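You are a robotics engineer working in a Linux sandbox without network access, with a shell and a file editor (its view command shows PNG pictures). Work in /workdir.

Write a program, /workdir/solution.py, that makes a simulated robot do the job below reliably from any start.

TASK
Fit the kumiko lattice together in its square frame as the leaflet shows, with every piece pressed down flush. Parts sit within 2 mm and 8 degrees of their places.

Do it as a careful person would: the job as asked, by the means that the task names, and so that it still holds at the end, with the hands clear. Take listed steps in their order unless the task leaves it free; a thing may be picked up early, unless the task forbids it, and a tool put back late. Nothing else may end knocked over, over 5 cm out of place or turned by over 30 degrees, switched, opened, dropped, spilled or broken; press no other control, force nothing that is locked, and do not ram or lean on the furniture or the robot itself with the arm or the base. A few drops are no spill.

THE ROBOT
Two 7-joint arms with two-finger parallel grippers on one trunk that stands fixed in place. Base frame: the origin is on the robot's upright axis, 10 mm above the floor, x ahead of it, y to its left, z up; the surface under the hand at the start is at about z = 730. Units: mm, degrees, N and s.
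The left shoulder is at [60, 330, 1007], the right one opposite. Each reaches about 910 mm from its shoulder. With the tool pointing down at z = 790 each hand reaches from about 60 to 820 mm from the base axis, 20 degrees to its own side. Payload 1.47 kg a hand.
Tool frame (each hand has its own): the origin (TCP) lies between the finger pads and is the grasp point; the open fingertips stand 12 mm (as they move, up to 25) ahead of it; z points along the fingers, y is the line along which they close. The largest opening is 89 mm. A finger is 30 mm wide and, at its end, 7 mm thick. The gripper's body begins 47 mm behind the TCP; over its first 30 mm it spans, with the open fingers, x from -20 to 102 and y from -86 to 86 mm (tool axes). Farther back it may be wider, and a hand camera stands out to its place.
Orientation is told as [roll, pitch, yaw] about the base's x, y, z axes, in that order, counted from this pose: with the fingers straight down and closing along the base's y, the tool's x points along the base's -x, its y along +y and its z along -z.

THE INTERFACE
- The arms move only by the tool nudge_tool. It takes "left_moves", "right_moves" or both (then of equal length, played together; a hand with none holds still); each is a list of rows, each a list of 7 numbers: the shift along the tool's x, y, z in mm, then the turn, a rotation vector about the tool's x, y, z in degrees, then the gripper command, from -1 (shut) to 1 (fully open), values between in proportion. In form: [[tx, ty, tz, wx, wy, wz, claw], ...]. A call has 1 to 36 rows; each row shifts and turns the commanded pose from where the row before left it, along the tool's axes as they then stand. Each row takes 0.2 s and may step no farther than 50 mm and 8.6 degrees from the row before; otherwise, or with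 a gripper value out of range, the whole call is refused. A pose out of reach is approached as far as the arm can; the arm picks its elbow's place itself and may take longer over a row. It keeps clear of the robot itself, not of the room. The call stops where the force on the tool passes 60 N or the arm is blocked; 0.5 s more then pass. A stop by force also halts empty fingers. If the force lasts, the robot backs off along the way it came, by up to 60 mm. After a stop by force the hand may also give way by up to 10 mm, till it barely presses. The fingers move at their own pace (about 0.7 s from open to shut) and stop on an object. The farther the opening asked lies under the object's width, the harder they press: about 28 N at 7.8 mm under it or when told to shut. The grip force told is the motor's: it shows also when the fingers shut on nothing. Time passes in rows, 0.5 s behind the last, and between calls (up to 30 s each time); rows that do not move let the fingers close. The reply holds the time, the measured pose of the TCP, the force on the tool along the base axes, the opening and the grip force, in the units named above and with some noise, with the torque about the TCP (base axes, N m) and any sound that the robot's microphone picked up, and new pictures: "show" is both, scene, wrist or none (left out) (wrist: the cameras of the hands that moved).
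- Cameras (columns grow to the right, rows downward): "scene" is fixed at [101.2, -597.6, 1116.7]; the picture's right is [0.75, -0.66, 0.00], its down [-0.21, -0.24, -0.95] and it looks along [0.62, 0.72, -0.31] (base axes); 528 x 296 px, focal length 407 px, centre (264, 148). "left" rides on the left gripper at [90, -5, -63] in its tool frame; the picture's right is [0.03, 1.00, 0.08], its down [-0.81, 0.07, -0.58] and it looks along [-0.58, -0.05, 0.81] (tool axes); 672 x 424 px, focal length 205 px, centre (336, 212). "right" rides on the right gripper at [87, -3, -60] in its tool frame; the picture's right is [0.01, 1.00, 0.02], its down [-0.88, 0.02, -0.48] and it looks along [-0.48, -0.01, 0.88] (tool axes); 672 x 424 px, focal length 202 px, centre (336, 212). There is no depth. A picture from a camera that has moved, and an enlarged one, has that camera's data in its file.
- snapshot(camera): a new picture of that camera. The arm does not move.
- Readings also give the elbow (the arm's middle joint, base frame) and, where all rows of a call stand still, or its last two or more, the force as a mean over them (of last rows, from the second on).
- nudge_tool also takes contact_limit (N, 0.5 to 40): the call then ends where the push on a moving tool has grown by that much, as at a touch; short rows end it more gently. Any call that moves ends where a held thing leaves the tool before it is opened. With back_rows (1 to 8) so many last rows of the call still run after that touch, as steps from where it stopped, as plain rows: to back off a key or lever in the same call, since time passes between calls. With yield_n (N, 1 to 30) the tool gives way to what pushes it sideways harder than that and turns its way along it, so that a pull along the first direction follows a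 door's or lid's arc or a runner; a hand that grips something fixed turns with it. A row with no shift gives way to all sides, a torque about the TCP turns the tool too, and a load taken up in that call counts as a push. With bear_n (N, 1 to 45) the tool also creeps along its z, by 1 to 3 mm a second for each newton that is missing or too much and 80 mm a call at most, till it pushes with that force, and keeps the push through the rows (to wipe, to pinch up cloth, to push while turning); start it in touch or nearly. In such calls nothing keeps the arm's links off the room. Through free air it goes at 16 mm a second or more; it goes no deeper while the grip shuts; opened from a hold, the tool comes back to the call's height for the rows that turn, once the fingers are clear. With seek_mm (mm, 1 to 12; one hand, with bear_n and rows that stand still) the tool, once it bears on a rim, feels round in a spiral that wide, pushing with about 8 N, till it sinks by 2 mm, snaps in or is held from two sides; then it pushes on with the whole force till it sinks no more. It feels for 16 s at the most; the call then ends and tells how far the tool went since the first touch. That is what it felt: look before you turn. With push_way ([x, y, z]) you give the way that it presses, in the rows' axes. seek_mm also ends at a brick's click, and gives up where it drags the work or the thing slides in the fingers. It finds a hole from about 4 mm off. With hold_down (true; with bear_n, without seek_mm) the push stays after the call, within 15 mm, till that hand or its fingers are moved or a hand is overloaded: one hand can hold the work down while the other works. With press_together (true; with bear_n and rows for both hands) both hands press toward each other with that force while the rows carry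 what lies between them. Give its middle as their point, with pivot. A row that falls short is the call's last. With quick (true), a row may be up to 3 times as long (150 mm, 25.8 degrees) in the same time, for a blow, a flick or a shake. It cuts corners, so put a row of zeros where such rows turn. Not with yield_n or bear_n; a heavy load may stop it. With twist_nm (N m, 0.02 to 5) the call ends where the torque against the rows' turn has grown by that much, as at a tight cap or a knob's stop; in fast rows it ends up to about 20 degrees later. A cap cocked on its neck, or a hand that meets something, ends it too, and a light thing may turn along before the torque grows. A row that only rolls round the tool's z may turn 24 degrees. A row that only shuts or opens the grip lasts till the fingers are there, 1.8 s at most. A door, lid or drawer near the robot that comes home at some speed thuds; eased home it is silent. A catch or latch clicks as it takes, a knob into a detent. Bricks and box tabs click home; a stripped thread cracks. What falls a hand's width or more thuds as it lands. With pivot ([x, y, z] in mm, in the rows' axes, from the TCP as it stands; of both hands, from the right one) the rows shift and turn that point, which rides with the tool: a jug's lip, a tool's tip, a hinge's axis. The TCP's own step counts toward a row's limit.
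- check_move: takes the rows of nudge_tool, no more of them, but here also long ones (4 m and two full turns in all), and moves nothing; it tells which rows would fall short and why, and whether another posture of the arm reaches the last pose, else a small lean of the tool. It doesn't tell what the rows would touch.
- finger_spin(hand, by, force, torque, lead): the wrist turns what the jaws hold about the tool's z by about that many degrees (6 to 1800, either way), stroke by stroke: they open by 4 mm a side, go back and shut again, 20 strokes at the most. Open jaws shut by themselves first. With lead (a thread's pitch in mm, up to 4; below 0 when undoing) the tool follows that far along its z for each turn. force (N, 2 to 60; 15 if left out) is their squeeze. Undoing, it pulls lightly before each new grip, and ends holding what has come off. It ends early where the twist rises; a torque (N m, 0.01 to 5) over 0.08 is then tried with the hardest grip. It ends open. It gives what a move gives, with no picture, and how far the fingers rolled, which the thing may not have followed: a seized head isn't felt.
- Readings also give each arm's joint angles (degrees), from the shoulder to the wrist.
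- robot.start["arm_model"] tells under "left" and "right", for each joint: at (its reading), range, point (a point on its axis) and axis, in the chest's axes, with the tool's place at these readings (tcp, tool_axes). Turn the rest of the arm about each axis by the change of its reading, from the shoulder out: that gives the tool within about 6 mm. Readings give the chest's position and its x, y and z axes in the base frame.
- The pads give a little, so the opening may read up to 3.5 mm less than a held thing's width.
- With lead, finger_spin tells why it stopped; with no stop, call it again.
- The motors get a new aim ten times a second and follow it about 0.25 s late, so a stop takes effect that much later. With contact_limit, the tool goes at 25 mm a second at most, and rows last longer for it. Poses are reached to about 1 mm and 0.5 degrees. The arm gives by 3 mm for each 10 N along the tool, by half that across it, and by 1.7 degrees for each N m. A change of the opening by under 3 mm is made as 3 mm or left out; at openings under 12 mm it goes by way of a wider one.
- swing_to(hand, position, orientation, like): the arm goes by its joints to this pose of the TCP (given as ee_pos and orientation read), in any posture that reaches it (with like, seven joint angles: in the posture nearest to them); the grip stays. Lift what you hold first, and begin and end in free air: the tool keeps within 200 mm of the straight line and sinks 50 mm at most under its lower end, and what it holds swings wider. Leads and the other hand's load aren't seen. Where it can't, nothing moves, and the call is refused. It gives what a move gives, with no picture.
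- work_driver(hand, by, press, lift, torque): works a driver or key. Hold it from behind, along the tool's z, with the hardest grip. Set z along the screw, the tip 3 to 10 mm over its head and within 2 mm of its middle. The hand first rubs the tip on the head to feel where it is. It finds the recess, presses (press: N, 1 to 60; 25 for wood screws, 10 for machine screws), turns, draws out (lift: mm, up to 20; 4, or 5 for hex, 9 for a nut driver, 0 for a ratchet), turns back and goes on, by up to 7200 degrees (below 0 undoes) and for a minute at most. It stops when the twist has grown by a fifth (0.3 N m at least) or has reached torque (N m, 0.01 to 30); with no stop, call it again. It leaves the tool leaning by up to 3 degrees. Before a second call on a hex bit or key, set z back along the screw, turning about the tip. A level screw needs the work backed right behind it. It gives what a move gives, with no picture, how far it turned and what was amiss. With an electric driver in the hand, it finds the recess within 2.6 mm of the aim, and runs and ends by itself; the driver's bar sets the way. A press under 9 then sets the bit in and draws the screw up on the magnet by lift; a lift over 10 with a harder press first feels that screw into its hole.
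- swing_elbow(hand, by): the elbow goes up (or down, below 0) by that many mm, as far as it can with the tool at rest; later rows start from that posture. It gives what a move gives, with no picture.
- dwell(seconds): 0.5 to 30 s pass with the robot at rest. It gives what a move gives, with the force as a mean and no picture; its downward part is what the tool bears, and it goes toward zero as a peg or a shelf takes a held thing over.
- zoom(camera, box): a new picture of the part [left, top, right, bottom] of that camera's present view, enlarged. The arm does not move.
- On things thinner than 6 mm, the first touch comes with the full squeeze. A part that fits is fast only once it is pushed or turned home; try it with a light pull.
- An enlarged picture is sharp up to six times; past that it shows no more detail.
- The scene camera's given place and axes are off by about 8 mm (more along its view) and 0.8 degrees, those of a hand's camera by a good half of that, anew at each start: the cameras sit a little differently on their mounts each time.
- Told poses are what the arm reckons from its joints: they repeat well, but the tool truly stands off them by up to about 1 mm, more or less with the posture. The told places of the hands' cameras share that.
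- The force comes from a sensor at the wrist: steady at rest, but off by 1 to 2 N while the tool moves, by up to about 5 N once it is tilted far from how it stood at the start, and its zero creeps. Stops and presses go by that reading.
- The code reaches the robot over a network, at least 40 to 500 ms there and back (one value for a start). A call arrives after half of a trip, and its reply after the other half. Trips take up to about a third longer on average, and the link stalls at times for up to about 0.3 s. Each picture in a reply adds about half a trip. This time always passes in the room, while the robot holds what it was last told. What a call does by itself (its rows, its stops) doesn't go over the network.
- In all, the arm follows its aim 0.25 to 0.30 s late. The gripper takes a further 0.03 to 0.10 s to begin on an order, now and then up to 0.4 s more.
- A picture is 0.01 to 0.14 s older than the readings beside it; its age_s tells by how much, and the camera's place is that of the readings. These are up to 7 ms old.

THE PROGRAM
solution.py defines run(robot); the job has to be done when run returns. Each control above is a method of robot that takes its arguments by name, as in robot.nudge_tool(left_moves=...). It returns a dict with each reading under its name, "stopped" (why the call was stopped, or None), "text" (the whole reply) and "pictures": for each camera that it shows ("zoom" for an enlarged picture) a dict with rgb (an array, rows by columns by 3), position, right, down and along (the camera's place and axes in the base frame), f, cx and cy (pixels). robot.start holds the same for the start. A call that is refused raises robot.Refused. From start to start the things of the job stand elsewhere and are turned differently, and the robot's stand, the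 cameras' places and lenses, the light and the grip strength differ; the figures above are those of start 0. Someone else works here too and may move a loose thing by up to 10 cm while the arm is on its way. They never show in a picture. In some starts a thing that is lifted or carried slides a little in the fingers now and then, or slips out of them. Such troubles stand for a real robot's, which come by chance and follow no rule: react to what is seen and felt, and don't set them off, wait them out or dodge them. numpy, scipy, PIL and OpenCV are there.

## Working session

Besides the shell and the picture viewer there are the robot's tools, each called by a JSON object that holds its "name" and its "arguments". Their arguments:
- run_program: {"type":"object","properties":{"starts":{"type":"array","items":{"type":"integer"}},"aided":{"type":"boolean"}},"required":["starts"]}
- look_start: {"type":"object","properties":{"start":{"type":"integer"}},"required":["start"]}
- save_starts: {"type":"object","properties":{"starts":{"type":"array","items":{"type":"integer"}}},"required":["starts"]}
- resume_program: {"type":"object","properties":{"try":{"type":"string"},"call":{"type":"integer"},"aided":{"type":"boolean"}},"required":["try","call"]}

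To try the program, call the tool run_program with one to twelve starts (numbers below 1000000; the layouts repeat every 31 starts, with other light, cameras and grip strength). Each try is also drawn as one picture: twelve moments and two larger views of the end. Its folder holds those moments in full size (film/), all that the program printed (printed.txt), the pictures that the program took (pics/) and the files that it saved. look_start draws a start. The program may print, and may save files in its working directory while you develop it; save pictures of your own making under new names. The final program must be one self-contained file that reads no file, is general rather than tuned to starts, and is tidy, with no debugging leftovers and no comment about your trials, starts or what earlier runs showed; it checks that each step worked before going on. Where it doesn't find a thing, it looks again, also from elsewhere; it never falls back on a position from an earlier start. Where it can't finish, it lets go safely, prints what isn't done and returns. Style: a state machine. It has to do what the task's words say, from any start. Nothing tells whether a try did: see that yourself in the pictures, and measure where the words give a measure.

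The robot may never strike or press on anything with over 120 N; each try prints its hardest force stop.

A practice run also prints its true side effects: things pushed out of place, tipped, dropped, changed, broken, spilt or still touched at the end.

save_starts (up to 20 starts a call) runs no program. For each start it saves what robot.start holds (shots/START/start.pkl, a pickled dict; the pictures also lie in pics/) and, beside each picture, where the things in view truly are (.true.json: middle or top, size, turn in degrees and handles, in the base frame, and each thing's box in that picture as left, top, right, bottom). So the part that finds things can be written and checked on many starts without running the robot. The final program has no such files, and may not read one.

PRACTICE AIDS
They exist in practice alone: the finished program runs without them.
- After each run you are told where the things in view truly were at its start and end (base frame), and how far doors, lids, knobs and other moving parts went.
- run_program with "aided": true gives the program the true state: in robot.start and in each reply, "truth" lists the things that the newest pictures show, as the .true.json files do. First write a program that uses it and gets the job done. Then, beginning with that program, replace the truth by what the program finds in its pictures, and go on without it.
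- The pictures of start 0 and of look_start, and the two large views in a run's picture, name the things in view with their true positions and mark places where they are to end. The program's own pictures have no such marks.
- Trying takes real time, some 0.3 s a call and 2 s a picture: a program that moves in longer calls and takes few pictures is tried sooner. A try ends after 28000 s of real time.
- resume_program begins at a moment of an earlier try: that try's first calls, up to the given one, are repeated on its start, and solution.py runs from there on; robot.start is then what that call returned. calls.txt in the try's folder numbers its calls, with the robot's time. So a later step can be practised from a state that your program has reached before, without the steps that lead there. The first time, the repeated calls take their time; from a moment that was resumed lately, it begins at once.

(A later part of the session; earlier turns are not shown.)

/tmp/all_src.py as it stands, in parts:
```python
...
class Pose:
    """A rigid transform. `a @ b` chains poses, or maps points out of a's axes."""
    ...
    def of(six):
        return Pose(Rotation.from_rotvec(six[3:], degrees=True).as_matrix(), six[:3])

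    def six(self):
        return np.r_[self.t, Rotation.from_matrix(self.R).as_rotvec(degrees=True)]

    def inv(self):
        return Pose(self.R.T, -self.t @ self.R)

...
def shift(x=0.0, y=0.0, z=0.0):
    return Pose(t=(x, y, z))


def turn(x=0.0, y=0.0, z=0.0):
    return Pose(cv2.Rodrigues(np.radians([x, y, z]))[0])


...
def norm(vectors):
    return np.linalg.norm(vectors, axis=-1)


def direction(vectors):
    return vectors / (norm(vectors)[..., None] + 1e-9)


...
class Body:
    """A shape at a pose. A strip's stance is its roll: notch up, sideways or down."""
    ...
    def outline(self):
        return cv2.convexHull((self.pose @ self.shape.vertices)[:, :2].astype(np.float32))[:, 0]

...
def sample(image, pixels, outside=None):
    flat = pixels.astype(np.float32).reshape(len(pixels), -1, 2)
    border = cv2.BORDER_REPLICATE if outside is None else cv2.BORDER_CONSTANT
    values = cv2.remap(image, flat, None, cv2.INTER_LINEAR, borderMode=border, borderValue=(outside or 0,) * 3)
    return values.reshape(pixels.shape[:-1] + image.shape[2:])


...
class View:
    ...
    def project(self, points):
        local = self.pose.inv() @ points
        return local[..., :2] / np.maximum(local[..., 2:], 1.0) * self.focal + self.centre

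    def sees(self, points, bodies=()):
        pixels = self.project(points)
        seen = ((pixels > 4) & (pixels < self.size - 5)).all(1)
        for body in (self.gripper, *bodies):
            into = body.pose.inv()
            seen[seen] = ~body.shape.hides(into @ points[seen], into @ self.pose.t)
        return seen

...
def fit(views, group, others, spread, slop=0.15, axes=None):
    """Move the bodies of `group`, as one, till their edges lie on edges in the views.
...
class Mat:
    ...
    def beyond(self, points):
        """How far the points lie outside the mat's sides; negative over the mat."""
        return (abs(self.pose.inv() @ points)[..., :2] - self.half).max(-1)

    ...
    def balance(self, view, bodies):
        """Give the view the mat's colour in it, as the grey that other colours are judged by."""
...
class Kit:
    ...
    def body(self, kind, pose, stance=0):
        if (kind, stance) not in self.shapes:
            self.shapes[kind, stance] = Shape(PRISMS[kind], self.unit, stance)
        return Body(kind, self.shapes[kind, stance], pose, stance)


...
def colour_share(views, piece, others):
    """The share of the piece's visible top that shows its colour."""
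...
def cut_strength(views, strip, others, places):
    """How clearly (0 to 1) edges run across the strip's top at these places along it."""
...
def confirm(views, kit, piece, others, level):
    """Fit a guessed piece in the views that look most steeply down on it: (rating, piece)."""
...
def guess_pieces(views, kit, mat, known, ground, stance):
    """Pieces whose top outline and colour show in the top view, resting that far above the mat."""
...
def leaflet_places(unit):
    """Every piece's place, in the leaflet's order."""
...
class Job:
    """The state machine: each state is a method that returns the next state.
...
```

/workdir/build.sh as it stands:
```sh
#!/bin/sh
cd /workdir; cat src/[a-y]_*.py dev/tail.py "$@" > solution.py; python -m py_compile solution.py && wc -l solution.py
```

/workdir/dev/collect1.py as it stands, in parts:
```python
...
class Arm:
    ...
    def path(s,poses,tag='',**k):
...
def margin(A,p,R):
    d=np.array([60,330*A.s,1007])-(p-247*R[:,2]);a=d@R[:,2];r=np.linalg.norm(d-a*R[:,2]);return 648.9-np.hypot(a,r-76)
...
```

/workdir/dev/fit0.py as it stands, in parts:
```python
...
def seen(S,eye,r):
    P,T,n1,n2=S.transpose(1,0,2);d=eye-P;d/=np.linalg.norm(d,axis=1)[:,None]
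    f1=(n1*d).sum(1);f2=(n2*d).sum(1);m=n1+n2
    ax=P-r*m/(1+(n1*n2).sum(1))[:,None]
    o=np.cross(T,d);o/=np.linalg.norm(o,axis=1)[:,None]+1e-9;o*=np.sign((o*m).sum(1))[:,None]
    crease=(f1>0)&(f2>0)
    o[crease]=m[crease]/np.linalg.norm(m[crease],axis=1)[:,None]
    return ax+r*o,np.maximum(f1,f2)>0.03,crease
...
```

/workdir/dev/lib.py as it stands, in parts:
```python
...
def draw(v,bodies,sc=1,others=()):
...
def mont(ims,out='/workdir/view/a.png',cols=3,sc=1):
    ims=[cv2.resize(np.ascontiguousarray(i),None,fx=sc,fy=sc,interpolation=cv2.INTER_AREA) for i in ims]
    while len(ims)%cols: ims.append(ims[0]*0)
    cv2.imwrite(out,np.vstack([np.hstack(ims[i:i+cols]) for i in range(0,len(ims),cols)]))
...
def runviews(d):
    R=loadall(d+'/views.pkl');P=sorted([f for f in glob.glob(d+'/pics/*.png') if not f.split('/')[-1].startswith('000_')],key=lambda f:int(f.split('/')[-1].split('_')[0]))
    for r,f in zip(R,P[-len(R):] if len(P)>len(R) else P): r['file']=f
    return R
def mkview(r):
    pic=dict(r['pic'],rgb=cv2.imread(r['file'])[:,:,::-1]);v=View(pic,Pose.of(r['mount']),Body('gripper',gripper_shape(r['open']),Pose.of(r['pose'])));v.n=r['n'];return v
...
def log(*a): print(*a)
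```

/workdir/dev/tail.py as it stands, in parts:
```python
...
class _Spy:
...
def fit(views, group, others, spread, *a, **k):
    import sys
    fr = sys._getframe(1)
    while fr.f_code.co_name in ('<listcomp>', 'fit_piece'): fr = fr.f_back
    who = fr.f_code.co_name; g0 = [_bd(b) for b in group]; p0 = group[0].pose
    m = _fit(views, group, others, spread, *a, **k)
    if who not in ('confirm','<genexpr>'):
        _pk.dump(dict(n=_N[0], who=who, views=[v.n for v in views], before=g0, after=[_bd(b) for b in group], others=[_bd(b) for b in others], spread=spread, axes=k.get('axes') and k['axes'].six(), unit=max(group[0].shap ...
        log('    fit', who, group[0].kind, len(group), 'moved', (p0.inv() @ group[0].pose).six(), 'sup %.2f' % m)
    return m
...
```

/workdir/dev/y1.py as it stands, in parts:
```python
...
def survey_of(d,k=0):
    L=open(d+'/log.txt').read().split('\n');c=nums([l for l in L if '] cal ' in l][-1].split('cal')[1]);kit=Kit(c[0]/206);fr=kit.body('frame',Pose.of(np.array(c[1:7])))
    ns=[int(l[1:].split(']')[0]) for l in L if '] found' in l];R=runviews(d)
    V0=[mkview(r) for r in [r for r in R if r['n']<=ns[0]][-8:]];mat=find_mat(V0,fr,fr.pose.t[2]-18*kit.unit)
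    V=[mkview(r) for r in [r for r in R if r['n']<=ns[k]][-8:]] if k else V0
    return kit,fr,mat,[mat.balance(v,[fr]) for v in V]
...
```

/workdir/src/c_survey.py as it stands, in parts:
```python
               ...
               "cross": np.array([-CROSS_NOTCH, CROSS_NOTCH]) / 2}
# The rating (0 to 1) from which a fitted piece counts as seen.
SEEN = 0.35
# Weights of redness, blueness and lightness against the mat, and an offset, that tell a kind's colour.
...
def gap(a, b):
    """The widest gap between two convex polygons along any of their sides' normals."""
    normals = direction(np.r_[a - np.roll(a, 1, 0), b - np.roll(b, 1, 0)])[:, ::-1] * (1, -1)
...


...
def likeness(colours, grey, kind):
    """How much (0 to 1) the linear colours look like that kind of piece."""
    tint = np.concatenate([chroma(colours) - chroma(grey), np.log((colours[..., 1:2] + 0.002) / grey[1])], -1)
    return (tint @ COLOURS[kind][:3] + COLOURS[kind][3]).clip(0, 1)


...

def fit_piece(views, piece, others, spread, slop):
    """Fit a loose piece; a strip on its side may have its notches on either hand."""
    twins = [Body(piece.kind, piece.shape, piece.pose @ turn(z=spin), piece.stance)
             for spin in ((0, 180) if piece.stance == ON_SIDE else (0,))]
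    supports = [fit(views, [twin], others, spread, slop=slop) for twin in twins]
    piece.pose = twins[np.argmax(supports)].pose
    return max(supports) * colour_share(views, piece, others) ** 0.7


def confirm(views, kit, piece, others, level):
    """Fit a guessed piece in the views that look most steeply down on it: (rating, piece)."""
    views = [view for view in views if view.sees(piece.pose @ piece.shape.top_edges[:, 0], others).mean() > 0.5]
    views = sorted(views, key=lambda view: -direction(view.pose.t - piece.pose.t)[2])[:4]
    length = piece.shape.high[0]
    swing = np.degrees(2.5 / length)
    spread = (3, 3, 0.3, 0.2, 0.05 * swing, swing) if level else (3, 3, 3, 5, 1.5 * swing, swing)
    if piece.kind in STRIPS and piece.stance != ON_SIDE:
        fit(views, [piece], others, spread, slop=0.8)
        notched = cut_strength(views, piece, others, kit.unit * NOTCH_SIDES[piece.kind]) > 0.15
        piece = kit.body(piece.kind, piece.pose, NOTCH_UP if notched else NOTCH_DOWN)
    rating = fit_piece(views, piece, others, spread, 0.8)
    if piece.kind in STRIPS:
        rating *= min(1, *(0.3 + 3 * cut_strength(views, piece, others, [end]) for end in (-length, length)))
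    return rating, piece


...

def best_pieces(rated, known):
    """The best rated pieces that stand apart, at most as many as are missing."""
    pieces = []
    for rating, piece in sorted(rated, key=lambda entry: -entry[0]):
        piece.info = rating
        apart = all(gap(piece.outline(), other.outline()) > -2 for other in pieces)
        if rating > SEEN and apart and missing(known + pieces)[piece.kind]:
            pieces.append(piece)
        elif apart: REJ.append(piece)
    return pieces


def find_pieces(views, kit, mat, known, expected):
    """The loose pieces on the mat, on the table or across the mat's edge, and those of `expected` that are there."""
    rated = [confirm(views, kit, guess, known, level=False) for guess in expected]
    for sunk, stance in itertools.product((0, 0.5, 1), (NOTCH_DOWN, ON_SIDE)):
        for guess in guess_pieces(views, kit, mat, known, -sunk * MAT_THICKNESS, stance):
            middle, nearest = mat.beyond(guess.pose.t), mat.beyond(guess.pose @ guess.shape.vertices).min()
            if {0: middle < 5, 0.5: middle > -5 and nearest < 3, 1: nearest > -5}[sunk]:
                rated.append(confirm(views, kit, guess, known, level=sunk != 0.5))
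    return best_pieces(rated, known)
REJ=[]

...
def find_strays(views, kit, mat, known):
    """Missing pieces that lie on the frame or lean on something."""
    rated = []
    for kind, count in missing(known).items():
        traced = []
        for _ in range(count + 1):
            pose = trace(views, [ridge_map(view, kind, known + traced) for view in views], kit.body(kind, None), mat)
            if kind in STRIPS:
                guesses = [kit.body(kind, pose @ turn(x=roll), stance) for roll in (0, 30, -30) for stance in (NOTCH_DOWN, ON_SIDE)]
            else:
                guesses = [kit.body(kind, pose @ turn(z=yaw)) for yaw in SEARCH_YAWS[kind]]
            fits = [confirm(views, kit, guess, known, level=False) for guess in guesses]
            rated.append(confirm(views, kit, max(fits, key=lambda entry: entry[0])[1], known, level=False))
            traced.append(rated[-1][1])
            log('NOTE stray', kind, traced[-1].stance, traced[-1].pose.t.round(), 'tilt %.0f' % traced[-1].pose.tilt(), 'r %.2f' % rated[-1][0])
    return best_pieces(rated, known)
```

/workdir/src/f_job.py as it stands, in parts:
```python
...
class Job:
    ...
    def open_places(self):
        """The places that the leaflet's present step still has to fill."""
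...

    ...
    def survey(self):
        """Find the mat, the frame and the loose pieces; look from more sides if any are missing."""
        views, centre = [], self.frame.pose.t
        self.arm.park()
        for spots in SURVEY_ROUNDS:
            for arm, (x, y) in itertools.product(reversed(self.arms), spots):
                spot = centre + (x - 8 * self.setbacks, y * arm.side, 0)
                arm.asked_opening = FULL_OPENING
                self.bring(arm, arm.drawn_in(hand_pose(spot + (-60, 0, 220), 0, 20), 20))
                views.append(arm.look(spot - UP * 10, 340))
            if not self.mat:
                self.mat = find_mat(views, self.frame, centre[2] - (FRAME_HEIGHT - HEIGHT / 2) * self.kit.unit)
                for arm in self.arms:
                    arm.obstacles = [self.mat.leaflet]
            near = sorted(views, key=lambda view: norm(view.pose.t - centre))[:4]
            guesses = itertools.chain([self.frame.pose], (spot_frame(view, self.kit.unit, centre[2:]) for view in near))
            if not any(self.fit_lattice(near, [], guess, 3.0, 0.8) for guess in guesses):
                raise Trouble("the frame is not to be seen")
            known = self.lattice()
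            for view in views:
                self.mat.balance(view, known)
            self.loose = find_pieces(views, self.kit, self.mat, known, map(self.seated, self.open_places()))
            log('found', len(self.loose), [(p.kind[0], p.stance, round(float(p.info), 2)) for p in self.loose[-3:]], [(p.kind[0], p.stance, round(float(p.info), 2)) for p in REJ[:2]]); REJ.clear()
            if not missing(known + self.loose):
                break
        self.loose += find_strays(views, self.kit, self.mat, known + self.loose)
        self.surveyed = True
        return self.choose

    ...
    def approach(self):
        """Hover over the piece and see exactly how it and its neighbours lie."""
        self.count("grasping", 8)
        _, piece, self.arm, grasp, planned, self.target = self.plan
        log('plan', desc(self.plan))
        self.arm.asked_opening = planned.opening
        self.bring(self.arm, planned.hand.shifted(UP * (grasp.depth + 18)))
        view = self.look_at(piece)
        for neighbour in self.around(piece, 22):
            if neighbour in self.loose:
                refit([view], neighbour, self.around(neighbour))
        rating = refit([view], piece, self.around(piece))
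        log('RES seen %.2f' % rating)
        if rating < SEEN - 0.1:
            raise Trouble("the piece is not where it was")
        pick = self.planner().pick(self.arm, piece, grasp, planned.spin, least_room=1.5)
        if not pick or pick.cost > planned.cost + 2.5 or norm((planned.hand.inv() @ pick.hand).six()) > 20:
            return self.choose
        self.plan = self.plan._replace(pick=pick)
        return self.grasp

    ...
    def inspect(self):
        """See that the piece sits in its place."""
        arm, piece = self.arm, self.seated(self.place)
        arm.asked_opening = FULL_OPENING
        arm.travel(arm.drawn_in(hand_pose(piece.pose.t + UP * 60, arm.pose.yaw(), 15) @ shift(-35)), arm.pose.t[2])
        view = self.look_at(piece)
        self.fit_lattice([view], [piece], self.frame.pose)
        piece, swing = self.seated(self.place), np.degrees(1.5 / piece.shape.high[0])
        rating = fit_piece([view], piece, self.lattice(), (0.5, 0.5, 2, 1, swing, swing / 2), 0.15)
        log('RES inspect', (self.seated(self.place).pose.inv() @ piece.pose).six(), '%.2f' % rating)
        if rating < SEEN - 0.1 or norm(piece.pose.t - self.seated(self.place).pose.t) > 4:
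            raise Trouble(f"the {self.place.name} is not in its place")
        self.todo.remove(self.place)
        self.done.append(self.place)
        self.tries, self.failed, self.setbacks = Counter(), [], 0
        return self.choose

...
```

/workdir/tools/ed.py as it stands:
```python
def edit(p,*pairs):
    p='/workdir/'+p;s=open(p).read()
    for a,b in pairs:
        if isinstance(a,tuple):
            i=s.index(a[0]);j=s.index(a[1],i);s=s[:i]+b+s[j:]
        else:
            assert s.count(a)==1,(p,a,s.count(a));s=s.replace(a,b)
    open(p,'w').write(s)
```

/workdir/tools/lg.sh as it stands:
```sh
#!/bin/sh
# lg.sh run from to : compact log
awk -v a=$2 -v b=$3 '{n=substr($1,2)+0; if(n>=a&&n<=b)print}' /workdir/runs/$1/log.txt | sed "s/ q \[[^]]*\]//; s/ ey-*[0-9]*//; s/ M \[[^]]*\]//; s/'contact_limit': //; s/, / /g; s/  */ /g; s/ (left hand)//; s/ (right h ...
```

```bash
cd /workdir; python tools/ev.py 019 | cut -c1-420; python tools/sm.py 019_start222 | cut -c1-200 | tail -16 | head -10;  python tools/sm.py 019_start251 | cut -c1-200 | head -11; for d in runs/019_*; do grep -o '\. l .* ey[-0-9]*' $d/log.txt | sed 's/.*ey//' | sort -n | tail -1; done | xargs
```

```text
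217 [568] 1122s F12 v0.37 p-0.9..0.3 i0.67/2.1 found16 found17 set_down@236 set_down@280 slid2@296 w2.0@506 rev0.97 => The lattice is complete.
222 [866] 1979s F12 v0.39 p-1.3..0.7 i0.57/2.3 found17 set_down@93 w2.0@175 set_down@257 slid5@359 w2.0@363 w2.5@364 slid2@366 rev0.16 found0 found0 {588 NOTE stray cross 90 [645. -19. 791.] tilt 70 r 0.05} {588 NOTE stray cross 180 [689.   7. 762.] tilt 85 r 0.00} {588 TROUBLE no piece for the near left upper cross piece is to be seen} found0 found0 {634 NOTE stray cross 180 [693.   4. 779.] tilt 87 r 0.06} {634 NOT
223 [508] 1000s F12 v0.52 p-1.3..0.0 i0.68/1.4 found17 rev0.95 => The lattice is complete.
225 [509] 936s F13 v0.52 p-1.2..0.7 i0.65/1.1 found17 rev0.90 => The lattice is complete.
226 [554] 1214s F12 v0.53 p-1.2..1.2 i0.61/1.4 found17 set_down@368 {428 TROUBLE the piece slipped out of the fingers} found4 rev0.98 => The lattice is complete.
251 [569] 1296s F13 v0.57 p-1.4..0.4 i0.74/1.4 found16 found16 {74 NOTE stray cross 90 [ 831. -341.  787.] tilt 84 r 0.08} {74 NOTE stray cross 90 [690. 300. 756.] tilt 77 r 0.04} set_down@113 {290 TROUBLE no piece for the near right lower cross piece is to be seen} found9 found9 {337 NOTE stray cross 90 [ 832. -345.  782.] tilt 82 r 0.06} {337 NOTE stray cross 180 [727. 295. 769.] tilt 77 r 0.04} {337 TROUBLE no pie
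[496] rd L l29 d14 m3 c4.1 v0.68 |h-0.2,-0.1,-0.4 s12 p-0.1 i-0.0/0.89
[519] r L l29 d11 m0 c7.2 v0.63 |h-0.3,-0.3,-0.1 s12 p0.3 i0.1/0.74
[542] <review@542> {544 NOTE review [0.16 0.36 0.66 0.7 ]} <survey@544> {564 found 0 [] [('c', 180, 0.17), ('c', 180, 0.07)]} {588 found 0 [] [('c', 180, 0.19), ('c', 180, 0.05)]} {588 NOTE stray cros
[588] {588 TROUBLE no piece for the near left upper cross piece is to be seen} <recover@588>
[592] <survey@592> {610 found 0 [] [('c', 90, 0.05), ('c', 180, 0.0)]} {634 found 0 [] [('c', 180, 0.18), ('c', 180, 0.04)]} {634 NOTE stray cross 180 [693.   4. 779.] tilt 87 r 0.06} {634 NOTE stray 
[634] {634 TROUBLE no piece for the near left upper cross piece is to be seen} <recover@634>
[638] <survey@638> {656 found 0 [] [('c', 180, 0.09), ('c', 180, 0.06)]} {680 found 0 [] [('c', 180, 0.16), ('c', 180, 0.04)]} {680 NOTE stray cross 180 [649.   7. 759.] tilt 85 r 0.00} {680 NOTE stra
[680] {680 TROUBLE no piece for the near left upper cross piece is to be seen} <recover@680>
[684] <survey@684> {702 found 0 [] [('c', 90, 0.04), ('c', 180, 0.0)]} {726 found 0 [] [('c', 180, 0.18), ('c', 180, 0.04)]} {726 NOTE stray cross 180 [691.  -0. 774.] tilt 72 r 0.07} {726 NOTE stray 
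[726] {726 TROUBLE no piece for the near left upper cross piece is to be seen} <recover@726>
== 019_start251
 <gauge@24> p0.4 <survey@30> {50 found 16 [('c', 0, 0.56), ('c', 180, 0.56), ('c', 0, 0.54)] [('b', 90,} {74 found 16 [('c', 180, 0.56), ('c', 180, 0.55), ('c', 0, 0.52)] [('b', 9} {74 NOTE stray cros
[74] flb L l0 d14 m-8 c1.9 v0.74 |h0.2,-0.5,-0.0 s-0 p-1.0 p-0.7 i0.5/0.82
[104] nlb L l0 d14 m-87 c4.8 v0.83 <nudge@112> <set_down@113>
[116] nlb L l0 d14 m0 c1.4 v0.78 |h0.2,1.2,-0.3 s1 p-1.4 p-1.2 i0.2/0.82
[146] llb L l0 d14 m0 c1.4 v0.83 |h0.5,0.5,-0.3 s16 w0 p-1.1 p-1.0 i1.4/0.85
[176] rlb L l0 d14 m-8 c1.8 v0.83 |h0.7,0.2,-0.4 s1 p-1.1 p-0.8 i1.2/0.85
[204] fllcp R l15 d14 m2 c2.4 v0.57 |h0.2,-0.1,0.1 s0 p-0.1 p-0.0 i0.3/0.76
[234] frlcp R l8 d14 m3 c2.3 v0.62 |h0.5,1.8,-0.0 s0 p0.1 p0.0 i0.3/0.74
[262] nllcp R l8 d14 m3 c2.2 v0.63 |h0.4,-0.8,-0.3 s0 p-0.3 p-0.3 i0.9/0.79
[290] {290 TROUBLE no piece for the near right lower cross piece is to be seen} <recover@290>
365 365 354 424 426 342
```

```bash
cd /workdir/dev && cat > z2.py <<'E'
from y1 import *
ims=[]
R=runviews('/workdir/runs/019_start222')
ims+=[draw(mkview(r),[]) for r in R if r['n'] in (544,557)][:2]
d='/workdir/runs/019_start251';kit,fr,mat,V=survey_of(d);R=runviews(d);print(mat.pose.six(),mat.half)
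b=kit.body('cross',shift(842,-371,764.5)@turn(z=-71),0);print(mat.beyond(b.pose.t),mat.pose.inv()@b.pose.t)
for lv in (True,False):
    r,c=confirm(V,kit,kit.body('cross',b.pose,180),[fr],lv);print(r,c.stance,c.pose.six(),colour_share(V,c,[fr]))
for v in sorted(V,key=lambda v:-direction(v.pose.t-b.pose.t)[2])[:2]: ims.append(draw(v,[c],1));print(v.n,v.pose.t,v.sees(b.pose@b.shape.top_edges[:,0]).mean())
mont(ims,cols=2)
E
python z2.py
```

```text
[700.07 -21.3  757.71   0.     0.     5.  ] [168. 351.]
9.738500963866272 [ 110.91 -360.74    6.79]
0.11791573575231759 0 [ 842.17 -371.31  764.51    0.04   -0.01  -72.87] 0.9873018257738498
0.17925653305097783 0 [ 841.95 -369.97  764.61    9.21    7.9   -71.3 ] 0.9887640449438202
38 [ 735.37 -351.87 1093.59] 1.0
36 [ 736.27 -142.97 1092.79] 1.0
```

View /workdir/view/a.png

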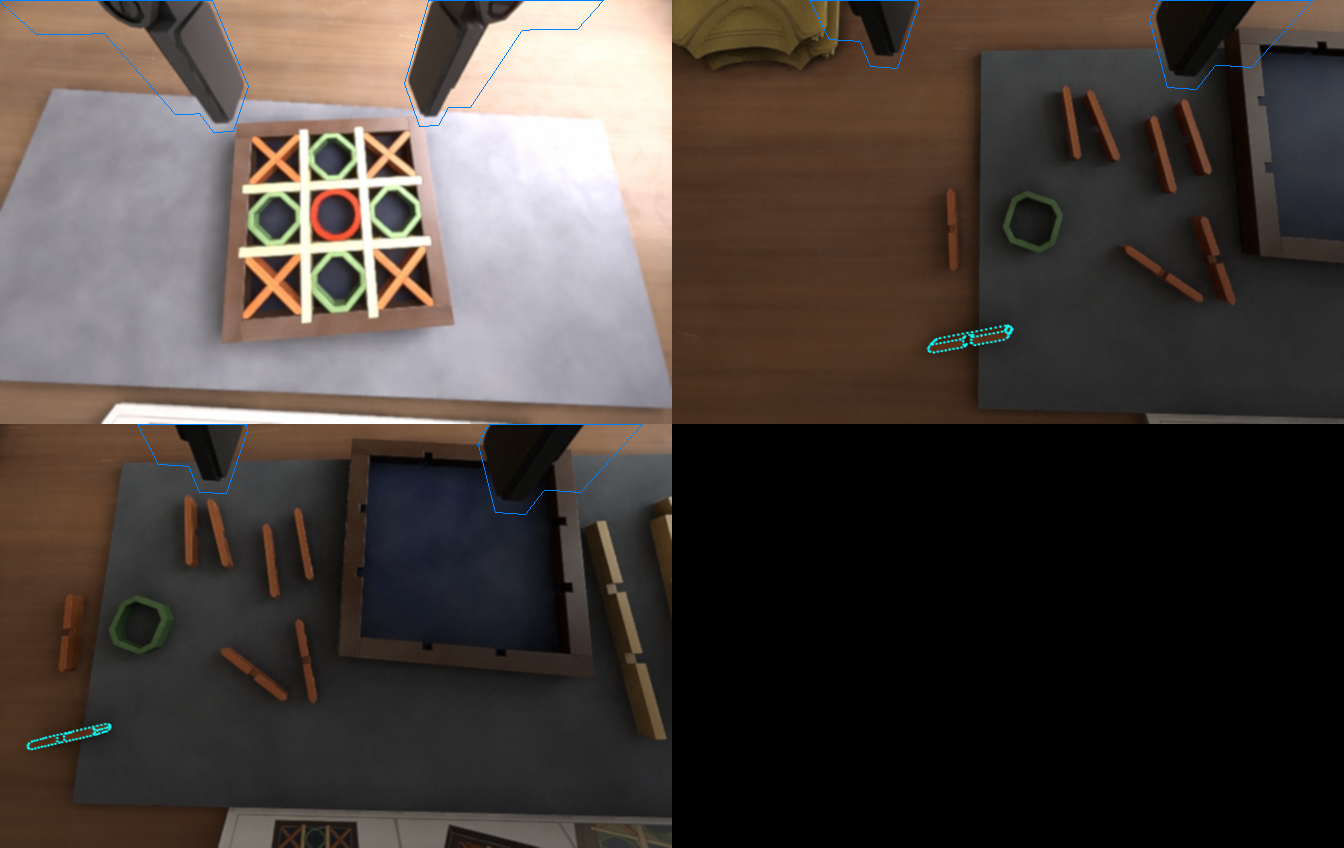

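```bash
cd /workdir/dev && cat > z2.py <<'E'
from y1 import *
d='/workdir/runs/019_start222';kit,fr,mat,V=survey_of(d);R=runviews(d)
v=mat.balance(mkview([r for r in R if r['n']==544][0]),[fr]);print('grey',v.grey)
for p in leaflet_places(kit.unit)[2:][::2]:
    b=kit.body(p.kind,fr.pose@p.pose,p.stance);pt=b.pose@np.array([[x*kit.unit,0,8*kit.unit] for x in (-23,23)]);print(p.name,sample(v.image,v.project(pt)).ravel(),round(colour_share([v],b,[fr]),2))
d='/workdir/runs/019_start251';kit,fr,mat,V=survey_of(d)
r,c=confirm(V,kit,kit.body('cross',shift(842,-371,764.5)@turn(z=-71),180),[fr],False)
W=[v for v in V if v.sees(c.pose@c.shape.top_edges[:,0],[fr]).mean()>.5];L=c.shape.high[0]
for v in W: print(v.n,v.grey,'steep %.2f'%direction(v.pose.t-c.pose.t)[2],'sup %.2f'%fit([v],[Body(c.kind,c.shape,c.pose)],[fr],(.1,)*6,slop=.8),[round(cut_strength([v],c,[fr],[e]),2) for e in (-L,L)])
print([(g.kind,g.pose.six().round()) for g in guess_pieces(V,kit,mat,[fr],-4.5,180) if norm(g.pose.t-c.pose.t)<40])
E
python z2.py
```

```text
grey [0.38 0.36 0.41]
left long bar [1.   1.   1.   1.   0.99 0.96] 0.7
far left lower cross piece [1.   0.45 0.17 0.98 0.42 0.15] 0.87
near left lower cross piece [0.99 0.65 0.35 1.   0.53 0.24] 0.37
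far left upper cross piece [0.99 0.54 0.22 0.99 0.46 0.17] 0.68
near left upper cross piece [0.99 0.62 0.29 1.   0.74 0.41] 0.14
far diamond [0.57 0.82 0.38 0.52 0.76 0.34] 0.99
left diamond [0.75 0.94 0.54 0.74 0.98 0.52] 0.99
ring [0.95 0.12 0.04 0.84 0.1  0.03] 0.99
36 [0.02 0.02 0.02] steep 0.80 sup 0.62 [np.float64(0.0), np.float64(0.22)]
38 [0.02 0.02 0.02] steep 0.95 sup 0.59 [np.float64(0.0), np.float64(0.33)]
[('cross', array([ 842., -369.,  761.,    0.,    0.,  -75.]))]
```

```bash
cd /workdir && python - <<'E'
import sys;sys.path.insert(0,'tools')
from ed import edit
edit('src/c_survey.py',
('''    """How much (0 to 1) the linear colours look like that kind of piece."""
''','''    """How much (0 to 1) the linear colours look like that kind of piece. A burnt-out channel counts as brighter."""
    colours = colours + 4 * (colours - 0.85).clip(0)
'''),
('''def fit_piece(''','''def end_contrast(views, strip, others, side):
    """By how much, in log colour, the strip's top differs from what lies past that end of it."""
    length, _, top = strip.shape.high
    points = strip.pose @ [(side * (length + x), 0, top) for x in (-10, -8, -6, 6, 8, 10)]
    colours = [np.log(sample(view.image, view.project(points)) + 0.004) for view in views if view.sees(points[:3], others).all()]
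    return np.mean([norm(colour[:3].mean(0) - colour[3:].mean(0)) for colour in colours] or [1.0])


def fit_piece('''),
('''        rating *= min(1, *(0.3 + 3 * cut_strength(views, piece, others, [end]) for end in (-length, length)))
''','''        piece.feat = rating, min(cut_strength(views, piece, others, [end]) for end in (-length, length)), min(end_contrast(views, piece, others, side) for side in (-1, 1))
        rating *= min(1, *(0.3 + 3 * cut_strength(views, piece, others, [end]) for end in (-length, length)))
'''))
E
cd dev; cat > z3.py <<'E'
# all survey candidates with features -> RUN/cand.pkl
from y1 import *
import lib
for d in sys.argv[1:]:
    try: kit,fr,mat,V=survey_of(d)
    except Exception as e: continue
    lib.best_pieces=lambda rated,known: rated
    C=lib.find_pieces(V,kit,mat,[fr],[]);s=int(d.split('start')[1])
    P=pickle.load(open(f'/workdir/runs/010_start{124+s%31}/found.pkl','rb'))[2];T=[kit.body(k,Pose.of(p),st) for k,st,p in P];out=[]
    for r,b in C:
        tid=[i for i,t in enumerate(T) if t.kind==b.kind and norm((t.pose.t-b.pose.t)[:2])<5 and t.stance==b.stance]
        ov=any(gap(b.outline(),t.outline())<-2 for t in T)
        out.append((b.kind,b.stance,tid[0] if tid else -1 if not ov else -2,r,getattr(b,'feat',None),b.pose.six()))
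    pickle.dump(out,open(d+'/cand.pkl','wb'))
E
D=$(ls -d /workdir/runs/01[4789]_*); (python z3.py $(echo "$D" | head -12) & sleep 2; python z3.py $(echo "$D" | tail -n +13); wait); python - <<'E'
import glob,pickle,numpy as np
np.set_printoptions(precision=2,suppress=True,linewidth=200)
T=[];F=[]
for f in sorted(glob.glob('/workdir/runs/*/cand.pkl')):
    C=pickle.load(open(f,'rb'));s=int(f.split('start')[1][:3])
    for i in range(17):
        c=[x for x in C if x[2]==i]
        if not c: print('none',s,i);continue
        if c[0][4]: T.append((s,*max(x[4] for x in c)))
    F+=[(s,*x[4]) for x in C if x[2]==-1 and x[4] and x[4][0]>.25]
T=np.array(T);F=np.array(F);print(len(T),len(F))
print(T[np.argsort(T[:,3])[:8]]);print(T[np.argsort(T[:,1])[:4]]);print(F[np.argsort(-F[:,3])[:10]]);print(F[np.argsort(-F[:,1])[:6]])
E
```

```text
none 155 5
none 155 10
none 155 11
none 155 15
none 155 16
286 223
[[158.     0.67   0.2    0.45]
 [222.     0.69   0.58   0.55]
 [166.     0.7    0.62   0.55]
 [251.     0.59   0.     0.7 ]
 [222.     0.7    0.63   0.82]
 [163.     0.69   0.53   0.86]
 [251.     0.54   0.37   0.89]
 [158.     0.66   0.31   0.93]]
[[155.     0.41   0.     2.62]
 [155.     0.42   0.22   1.96]
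 [155.     0.43   0.32   1.96]
 [155.     0.43   0.19   3.34]]
[[193.     0.36   0.     3.69]
 [224.     0.42   0.     3.53]
 [251.     0.33   0.     3.46]
 [196.     0.34   0.     3.43]
 [223.     0.33   0.     3.  ]
 [224.     0.38   0.     2.96]
 [217.     0.35   0.     2.7 ]
 [155.     0.3    0.     2.67]
 [223.     0.38   0.     2.65]
 [165.     0.33   0.     2.58]]
[[223.     0.57   0.09   0.08]
 [223.     0.54   0.     0.03]
 [158.     0.53   0.     0.42]
 [158.     0.52   0.     0.37]
 [224.     0.5    0.     0.02]
 [161.     0.5    0.     0.07]]
```

```bash
cd /workdir/dev; cat > z4.py <<'E'
from y1 import *
ims=[]
for f in sorted(glob.glob('/workdir/runs/*/cand.pkl')):
    C=[x for x in pickle.load(open(f,'rb')) if x[2]==-1 and (x[4][0]*min(1,max(.3+3*x[4][1],min(.75,.3+.75*x[4][2]))) if x[4] else x[3])>.27]
    if not C or '155' in f: continue
    kit,fr,mat,V=survey_of(f[:-9])
    for x in C[:2]:
        b=kit.body(x[0],Pose.of(x[5]),x[1]);v=max([v for v in V if v.sees(b.pose@b.shape.top_edges[:,0],[fr]).mean()>.5],key=lambda v:direction(v.pose.t-b.pose.t)[2])
        im=np.ascontiguousarray(draw(v,[b]));cv2.putText(im,f'{f[-12:-9]} {x[0]}{x[1]} {np.round(x[4] or x[3],2)}',(5,400),0,1,(0,0,255),2);ims.append(im)
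print(len(ims));mont(ims[:12],cols=4,sc=.5)
E
python z4.py
```

```text
22
```

View /workdir/view/a.png

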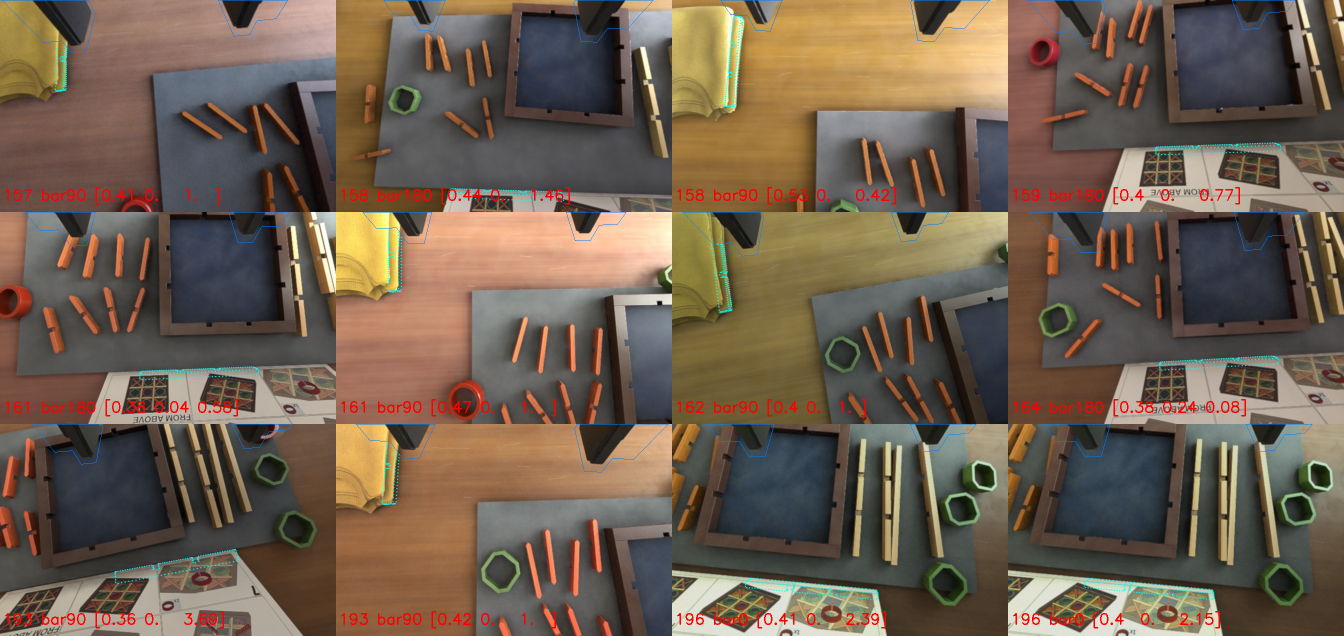

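```bash
cd /workdir/dev; python - <<'E'
import glob,pickle,numpy as np
np.set_printoptions(precision=2,suppress=True,linewidth=200)
for k in ('bar','cross','diamond','ring'):
  T=[];F=[]
  for f in sorted(glob.glob('/workdir/runs/*/cand.pkl')):
    if '155' in f: continue
    C=[x for x in pickle.load(open(f,'rb')) if x[0]==k];val=lambda x:x[4][0] if k=='cross' else x[3]
    T+=[max(val(x) for x in C if x[2]==i) for i in {x[2] for x in C} if i>=0];F+=[(val(x),x[4][2] if x[4] else 0) for x in C if x[2]==-1]
  print(k,np.sort(T)[:5],np.array(sorted(F)[::-1][:6]).T.tolist().__repr__()[:0],np.array(sorted(F)[::-1][:6]).T)
E
```

```text
bar [0.51 0.54 0.57 0.58 0.58]  [[0.38 0.36 0.32 0.31 0.31 0.29]
 [0.08 1.38 0.08 0.3  2.04 0.6 ]]
cross [0.48 0.49 0.5  0.51 0.52]  [[0.49 0.45 0.45 0.45 0.44 0.44]
 [0.06 0.07 0.15 0.12 0.12 0.16]]
diamond [0.32 0.51 0.53 0.53 0.55]  []
ring [0.57 0.6  0.63 0.65 0.65]  []
```

```bash
cd /workdir
python - <<'E'
import sys;sys.path.insert(0,'tools')
from ed import edit
edit('src/c_survey.py',
('''# The rating (0 to 1) from which a fitted piece counts as seen.
SEEN = 0.35''','''# The ratings (0 to 1) from which a fitted piece counts as seen, and as seen beyond doubt.
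SEEN, SURE = 0.25, 0.42'''),
(('''        piece.feat = rating''','''    return rating, piece'''),'''        rating *= min(1, *(0.2 + 1.6 * end_contrast(views, piece, others, side) for side in (-1, 1)))
    if piece.kind == "bar":
        rating *= min(1, *(0.3 + 3 * cut_strength(views, piece, others, [end]) for end in (-length, length)))
'''),
('''def best_pieces(rated, known):''','''def best_pieces(rated, known, least):'''),
('if rating > SEEN and apart','if rating > least and apart'),
('''    """The loose pieces on the mat, on the table or across the mat's edge, and those of `expected` that are there."""''','''    """Rated pieces on the mat, on the table or across the mat's edge, and at the poses of `expected`."""'''),
('''    return best_pieces(rated, known)
REJ''','''    return rated
REJ'''),
('''    """Missing pieces that lie on the frame or lean on something."""''','''    """Rated pieces, of the missing kinds, that lie on the frame or lean on something."""'''),
('''    return best_pieces(rated, known)
''','''    return rated
'''))
edit('src/f_job.py',
('''            self.loose = find_pieces(views, self.kit, self.mat, known, map(self.seated, self.open_places()))
''','''            rated = find_pieces(views, self.kit, self.mat, known, map(self.seated, self.open_places()))
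            self.loose = best_pieces(rated, known, SURE)
'''),
('''        self.loose += find_strays(views, self.kit, self.mat, known + self.loose)
        self.surveyed = True
''','''        rated += find_strays(views, self.kit, self.mat, known + self.loose)
        self.loose, self.surveyed = best_pieces(rated, known, SEEN), True
'''),
('''        if rating < SEEN - 0.1:''','''        if rating < SEEN:'''),
('if rating < SEEN - 0.1 or','if rating < SEEN or'))
E
./build.sh; tools/lg.sh 019_start226 426 429;  grep -A3 "found 4" runs/019_start226/log.txt | tail -1 | cut -c1-200
```

```text
1751 solution.py
[426] . l 2 t 932.3 [712.5 278.5 778.7] [0.1 0.1 127.5] F [0.8 0.3 -0.2] op 53.5 g 27.6 
[427] . l 3 t 933.8 [712.4 278.4 786.9] [0.1 0.1 127.5] F [1.0 0.5 -0.6] op 53.5 g 27.3 
[427] STATE carry near diamond
[428] . l 21 t 936.2 [687.5 200.4 826.2] [0.2 -0.2 152.7] F [0.3 0.6 -0.4] op 0.0 g 20.6 S 7: the held thing left the tool; 
[428] TROUBLE the piece slipped out of the fingers
[428] STATE recover near diamond
[429] . l 11 {8.0} t 939.3 [687.2 200.3 856.3] [0.3 -0.1 152.6] F [0.4 0.3 -0.3] op 0.0 g 20.4 
[451] plan L l0 d13 m0 c3.2 op 62.8 at [703.3 245.7 760.7  -0.   -0.    2.7]
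```

```bash
cd /workdir && cat > dev/inject.py <<'E'


# ======================= development: drop pieces on purpose to exercise the recovery
_carry = Job.carry; _DROP = dict(seen=set(), rng=None, now=False); _PDROP = 0.45
def carry(self):
    if _DROP['rng'] is None: _DROP['rng'] = np.random.default_rng(int(abs(sum(self.robot.start['left_ee_pos'])) * 10))
    k = len(self.done)
    _DROP['now'] = k not in _DROP['seen'] and _DROP['rng'].random() < _PDROP
    _DROP['seen'].add(k); _DROP['w'] = self.arm.load_width
    return _carry(self)
Job.carry = carry
_ga = _Spy.__getattr__
def _ga2(s, n):
    f = _ga(s, n)
    def g(**k):
        key = [a for a in k if 'moves' in a]
        if n == 'nudge_tool' and _DROP['now'] and k[key[0]][0][6] == -1:
            _DROP['now'] = False; rows = k[key[0]]; i = int(_DROP['rng'].integers(3, max(4, len(rows) - 4)))
            rows = [list(r) for r in rows[:i + 2]]
            for r in rows[i:]: r[6] = 2 * (_DROP['w'] + 10) / 88.8 - 1
            f(**{key[0]: rows}); log('NOTE inject')
            return f(**{key[0]: [[0, 0, 0, 0, 0, 0, -1]]})
        return f(**k)
    return g
_Spy.__getattr__ = _ga2
E
./build.sh dev/inject.py
```

```text
1776 solution.py
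```

{"name": "run_program", "arguments": {"starts": [249,250,252,254]}}

```text
start 249: the program ran to its end; ended at 2294 s after 1072 calls; force stops 0; side effects: none; picture: runs/020_start249/film.png
truly, at the start (base frame, mm): lattice frame middle [662.0, -2.0, 758.0], turned -98.0 degrees; long bar middle [654.0, 164.0, 753.0], turned 3.0 degrees; long bar middle [640.0, 196.0, 753.0], turned 1.0 degrees; long bar middle [678.0, 223.0, 753.0], turned 179.0 degrees; long bar middle [655.0, 264.0, 753.0], turned 176.0 degrees; cross piece middle [713.0, -152.0, 753.0], turned 162.0 degrees; cross piece middle [761.0, -185.0, 753.0], turned -173.0 degrees; cross piece middle [724.0, -232.0, 753.0], turned 161.0 degrees; cross piece middle [705.0, -305.0, 753.0], turned 83.0 degrees; cross piece middle [580.0, -148.0, 753.0], turned -4.0 degrees; cross piece middle [605.0, -190.0, 753.0], turned -8.0 degrees; cross piece middle [583.0, -216.0, 753.0], turned 5.0 degrees; cross piece middle [580.0, -281.0, 753.0], turned -7.0 degrees; green diamond middle [462.0, 152.0, 749.0], turned -88.0 degrees; green diamond middle [617.0, 358.0, 753.0], turned -157.0 degrees; green diamond middle [711.0, 334.0, 753.0], turned 100.0 degrees
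truly, at the end (base frame, mm): lattice frame middle [663.0, -1.0, 758.0], turned -98.0 degrees; long bar middle [697.0, -6.0, 764.0], turned -98.0 degrees; long bar middle [628.0, 3.0, 764.0], turned -98.0 degrees; long bar middle [658.0, -36.0, 764.0], turned 172.0 degrees; long bar middle [667.0, 34.0, 764.0], turned 172.0 degrees; cross piece middle [603.0, 77.0, 764.0], turned 128.0 degrees; cross piece middle [584.0, -61.0, 764.0], turned -143.0 degrees; cross piece middle [741.0, 59.0, 764.0], turned -142.0 degrees; cross piece middle [722.0, -80.0, 764.0], turned -53.0 degrees; cross piece middle [741.0, 59.0, 764.0], turned -53.0 degrees; cross piece middle [584.0, -62.0, 764.0], turned 128.0 degrees; cross piece middle [722.0, -80.0, 764.0], turned 38.0 degrees; cross piece middle [602.0, 77.0, 764.0], turned -143.0 degrees; green diamond middle [672.0, 68.0, 764.0], turned -97.0 degrees; green diamond middle [732.0, -11.0, 764.0], turned 172.0 degrees; green diamond middle [593.0, 9.0, 764.0], turned 172.0 degrees
Setback in carry: the piece slipped out of the fingers
Setback in carry: the piece slipped out of the fingers
Setback in carry: the piece slipped out of the fingers
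Setback in carry: the piece slipped out of the fingers
Setback in carry: the piece slipped out of the fingers
Setback in approach: grasping did not succeed
Setback in approach: grasping did not succeed
Setback in carry: the piece slipped out of the fingers
Setback in approach: the piece is not where it was
Setback in carry: the piece slipped out of the fingers
The lattice is complete.

start 250: the program ran to its end; ended at 3324 s after 1502 calls; force stops 0; side effects: none; picture: runs/020_start250/film.png
truly, at the start (base frame, mm): lattice frame middle [606.0, -27.0, 760.0], turned -93.0 degrees; long bar middle [657.0, 126.0, 755.0], turned 3.0 degrees; long bar middle [611.0, 165.0, 755.0], turned -1.0 degrees; long bar middle [607.0, 201.0, 755.0], turned 7.0 degrees; long bar middle [623.0, 241.0, 755.0], turned 0.0 degrees; cross piece middle [654.0, -167.0, 755.0], turned -166.0 degrees; cross piece middle [662.0, -207.0, 755.0], turned -9.0 degrees; cross piece middle [746.0, -233.0, 755.0], turned -128.0 degrees; cross piece middle [730.0, -312.0, 755.0], turned -113.0 degrees; cross piece middle [558.0, -165.0, 755.0], turned -151.0 degrees; cross piece middle [564.0, -201.0, 755.0], turned 0.0 degrees; cross piece middle [542.0, -249.0, 755.0], turned -132.0 degrees; cross piece middle [551.0, -293.0, 755.0], turned -128.0 degrees; green diamond middle [467.0, 252.0, 755.0], turned 58.0 degrees; green diamond middle [571.0, 295.0, 755.0], turned -144.0 degrees; green diamond middle [681.0, 289.0, 755.0], turned 122.0 degrees
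truly, at the end (base frame, mm): lattice frame middle [606.0, -27.0, 760.0], turned -93.0 degrees; long bar middle [638.0, -28.0, 765.0], turned 87.0 degrees; long bar middle [575.0, -25.0, 765.0], turned -93.0 degrees; long bar middle [608.0, 4.0, 765.0], turned -3.0 degrees; long bar middle [605.0, -58.0, 765.0], turned 177.0 degrees; cross piece middle [542.0, -87.0, 765.0], turned -138.0 degrees; cross piece middle [671.0, 32.0, 765.0], turned 42.0 degrees; cross piece middle [547.0, 38.0, 765.0], turned 133.0 degrees; cross piece middle [666.0, -91.0, 765.0], turned -47.0 degrees; cross piece middle [671.0, 32.0, 765.0], turned 133.0 degrees; cross piece middle [666.0, -91.0, 765.0], turned -138.0 degrees; cross piece middle [547.0, 38.0, 765.0], turned -138.0 degrees; cross piece middle [386.0, 43.0, 741.0], turned -90.0 degrees; green diamond middle [467.0, 252.0, 755.0], turned 58.0 degrees; green diamond middle [571.0, 295.0, 755.0], turned -144.0 degrees; green diamond middle [681.0, 289.0, 755.0], turned 122.0 degrees
Setback in carry: the piece slipped out of the fingers
Setback in carry: the piece slipped out of the fingers
Setback in approach: the piece is not where it was
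Setback in carry: the piece slipped out of the fingers
Setback in carry: the piece slipped out of the fingers
Setback in approach: the piece is not where it was
Setback in carry: the piece slipped out of the fingers
Setback in carry: the piece slipped out of the fingers
Setback in choose: there is no way to take a piece for the near left upper cross piece
Setback in choose: there is no way to take a piece for the near left upper cross piece
Setback in choose: no piece for the near right upper cross piece is to be seen
Setback in choose: there is no way to take a piece for the near right upper cross piece
Setback in choose: there is no way to take a piece for the near right upper cross piece
Setback in choose: there is no way to take a piece for the near right upper cross piece
Setback in choose: there is no way to take a piece for the near right upper cross piece
Setback in choose: there is no way to take a piece for the near right upper cross piece
Setback in choose: there is no way to take a piece for the near right upper cross piece
Not done: near right upper cross piece, far diamond, near diamond, left diamond, right diamond, ring.

start 252: the program ran to its end; ended at 2513 s after 1030 calls; force stops 0; side effects: none; picture: runs/020_start252/film.png
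truly, at the start (base frame, mm): lattice frame middle [644.0, -77.0, 768.0], turned -91.0 degrees; long bar middle [650.0, 67.0, 762.0], turned 2.0 degrees; long bar middle [634.0, 125.0, 762.0], turned -1.0 degrees; long bar middle [648.0, 156.0, 762.0], turned -177.0 degrees; long bar middle [662.0, 183.0, 762.0], turned -177.0 degrees; cross piece middle [695.0, -249.0, 762.0], turned -18.0 degrees; cross piece middle [690.0, -279.0, 762.0], turned -15.0 degrees; cross piece middle [742.0, -399.0, 762.0], turned 99.0 degrees; cross piece middle [684.0, -344.0, 762.0], turned -124.0 degrees; cross piece middle [571.0, -233.0, 762.0], turned 163.0 degrees; cross piece middle [557.0, -255.0, 762.0], turned 163.0 degrees; cross piece middle [592.0, -307.0, 762.0], turned 174.0 degrees; cross piece middle [572.0, -334.0, 762.0], turned 171.0 degrees; green diamond middle [431.0, 222.0, 754.0], turned -89.0 degrees; green diamond middle [589.0, 240.0, 762.0], turned 57.0 degrees; green diamond middle [673.0, 220.0, 762.0], turned -97.0 degrees
truly, at the end (base frame, mm): 
Setback in carry: the piece slipped out of the fingers
Setback in carry: the piece slipped out of the fingers
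Setback in carry: the piece slipped out of the fingers
Setback in carry: the piece slipped out of the fingers
Setback in carry: the piece slipped out of the fingers
Setback in carry: the piece slipped out of the fingers
Setback in choose: there is no way to take a piece for the far left upper cross piece
Setback in carry: the piece slipped out of the fingers
Setback in choose: there is no way to take a piece for the far right upper cross piece
Setback in choose: there is no way to take a piece for the far right upper cross piece
Setback in choose: there is no way to take a piece for the far right upper cross piece
Setback in choose: there is no way to take a piece for the far right upper cross piece
Setback in choose: there is no way to take a piece for the far right upper cross piece
Setback in choose: there is no way to take a piece for the far right upper cross piece
Not done: far right upper cross piece, near left upper cross piece, near right upper cross piece, far diamond, near diamond, left diamond, right diamond, ring.

start 254: the program ran to its end; ended at 2453 s after 950 calls; force stops 0; side effects: none; picture: runs/020_start254/film.png
truly, at the start (base frame, mm): lattice frame middle [661.0, -1.0, 771.0], turned -91.0 degrees; long bar middle [686.0, 144.0, 765.0], turned -1.0 degrees; long bar middle [605.0, 197.0, 765.0], turned 6.0 degrees; long bar middle [680.0, 216.0, 765.0], turned -175.0 degrees; long bar middle [702.0, 262.0, 765.0], turned -173.0 degrees; cross piece middle [734.0, -167.0, 765.0], turned -19.0 degrees; cross piece middle [732.0, -213.0, 765.0], turned 13.0 degrees; cross piece middle [739.0, -260.0, 765.0], turned -145.0 degrees; cross piece middle [764.0, -315.0, 765.0], turned 17.0 degrees; cross piece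 middle [638.0, -150.0, 765.0], turned 170.0 degrees; cross piece middle [630.0, -198.0, 765.0], turned 177.0 degrees; cross piece middle [630.0, -252.0, 765.0], turned 169.0 degrees; cross piece middle [611.0, -293.0, 765.0], turned 162.0 degrees; green diamond middle [506.0, 30.0, 763.0], turned 83.0 degrees; green diamond middle [612.0, 319.0, 765.0], turned 146.0 degrees; green diamond middle [745.0, 307.0, 765.0], turned -174.0 degrees
truly, at the end (base frame, mm): lattice frame middle [663.0, 0.0, 771.0], turned -91.0 degrees; long bar middle [627.0, 0.0, 777.0], turned -91.0 degrees; long bar middle [698.0, -1.0, 777.0], turned -91.0 degrees; long bar middle [663.0, 35.0, 777.0], turned 179.0 degrees; long bar middle [662.0, -35.0, 777.0], turned 179.0 degrees; cross piece middle [593.0, 72.0, 777.0], turned -46.0 degrees; cross piece middle [733.0, -72.0, 777.0], turned -46.0 degrees; cross piece middle [734.0, 69.0, 777.0], turned -136.0 degrees; cross piece middle [675.0, -139.0, 759.0], turned -7.0 degrees; cross piece middle [591.0, -70.0, 777.0], turned 44.0 degrees; cross piece middle [593.0, 72.0, 777.0], turned -136.0 degrees; cross piece middle [734.0, 69.0, 777.0], turned 134.0 degrees; cross piece middle [732.0, -72.0, 777.0], turned -136.0 degrees; green diamond middle [506.0, 31.0, 762.0], turned 84.0 degrees; green diamond middle [613.0, 319.0, 765.0], turned 146.0 degrees; green diamond middle [746.0, 308.0, 765.0], turned -174.0 degrees
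Setback in carry: the piece slipped out of the fingers
Setback in carry: the piece slipped out of the fingers
Setback in carry: the piece slipped out of the fingers
Setback in carry: the piece slipped out of the fingers
Setback in approach: the piece is not where it was
Setback in choose: there is no way to take a piece for the near right upper cross piece
Setback in choose: there is no way to take a piece for the near right upper cross piece
Setback in choose: there is no way to take a piece for the near right upper cross piece
Setback in choose: there is no way to take a piece for the near right upper cross piece
Setback in choose: there is no way to take a piece for the near right upper cross piece
Setback in choose: there is no way to take a piece for the near right upper cross piece
Setback in choose: there is no way to take a piece for the near right upper cross piece
Not done: near right upper cross piece, far diamond, near diamond, left diamond, right diamond, ring.
```

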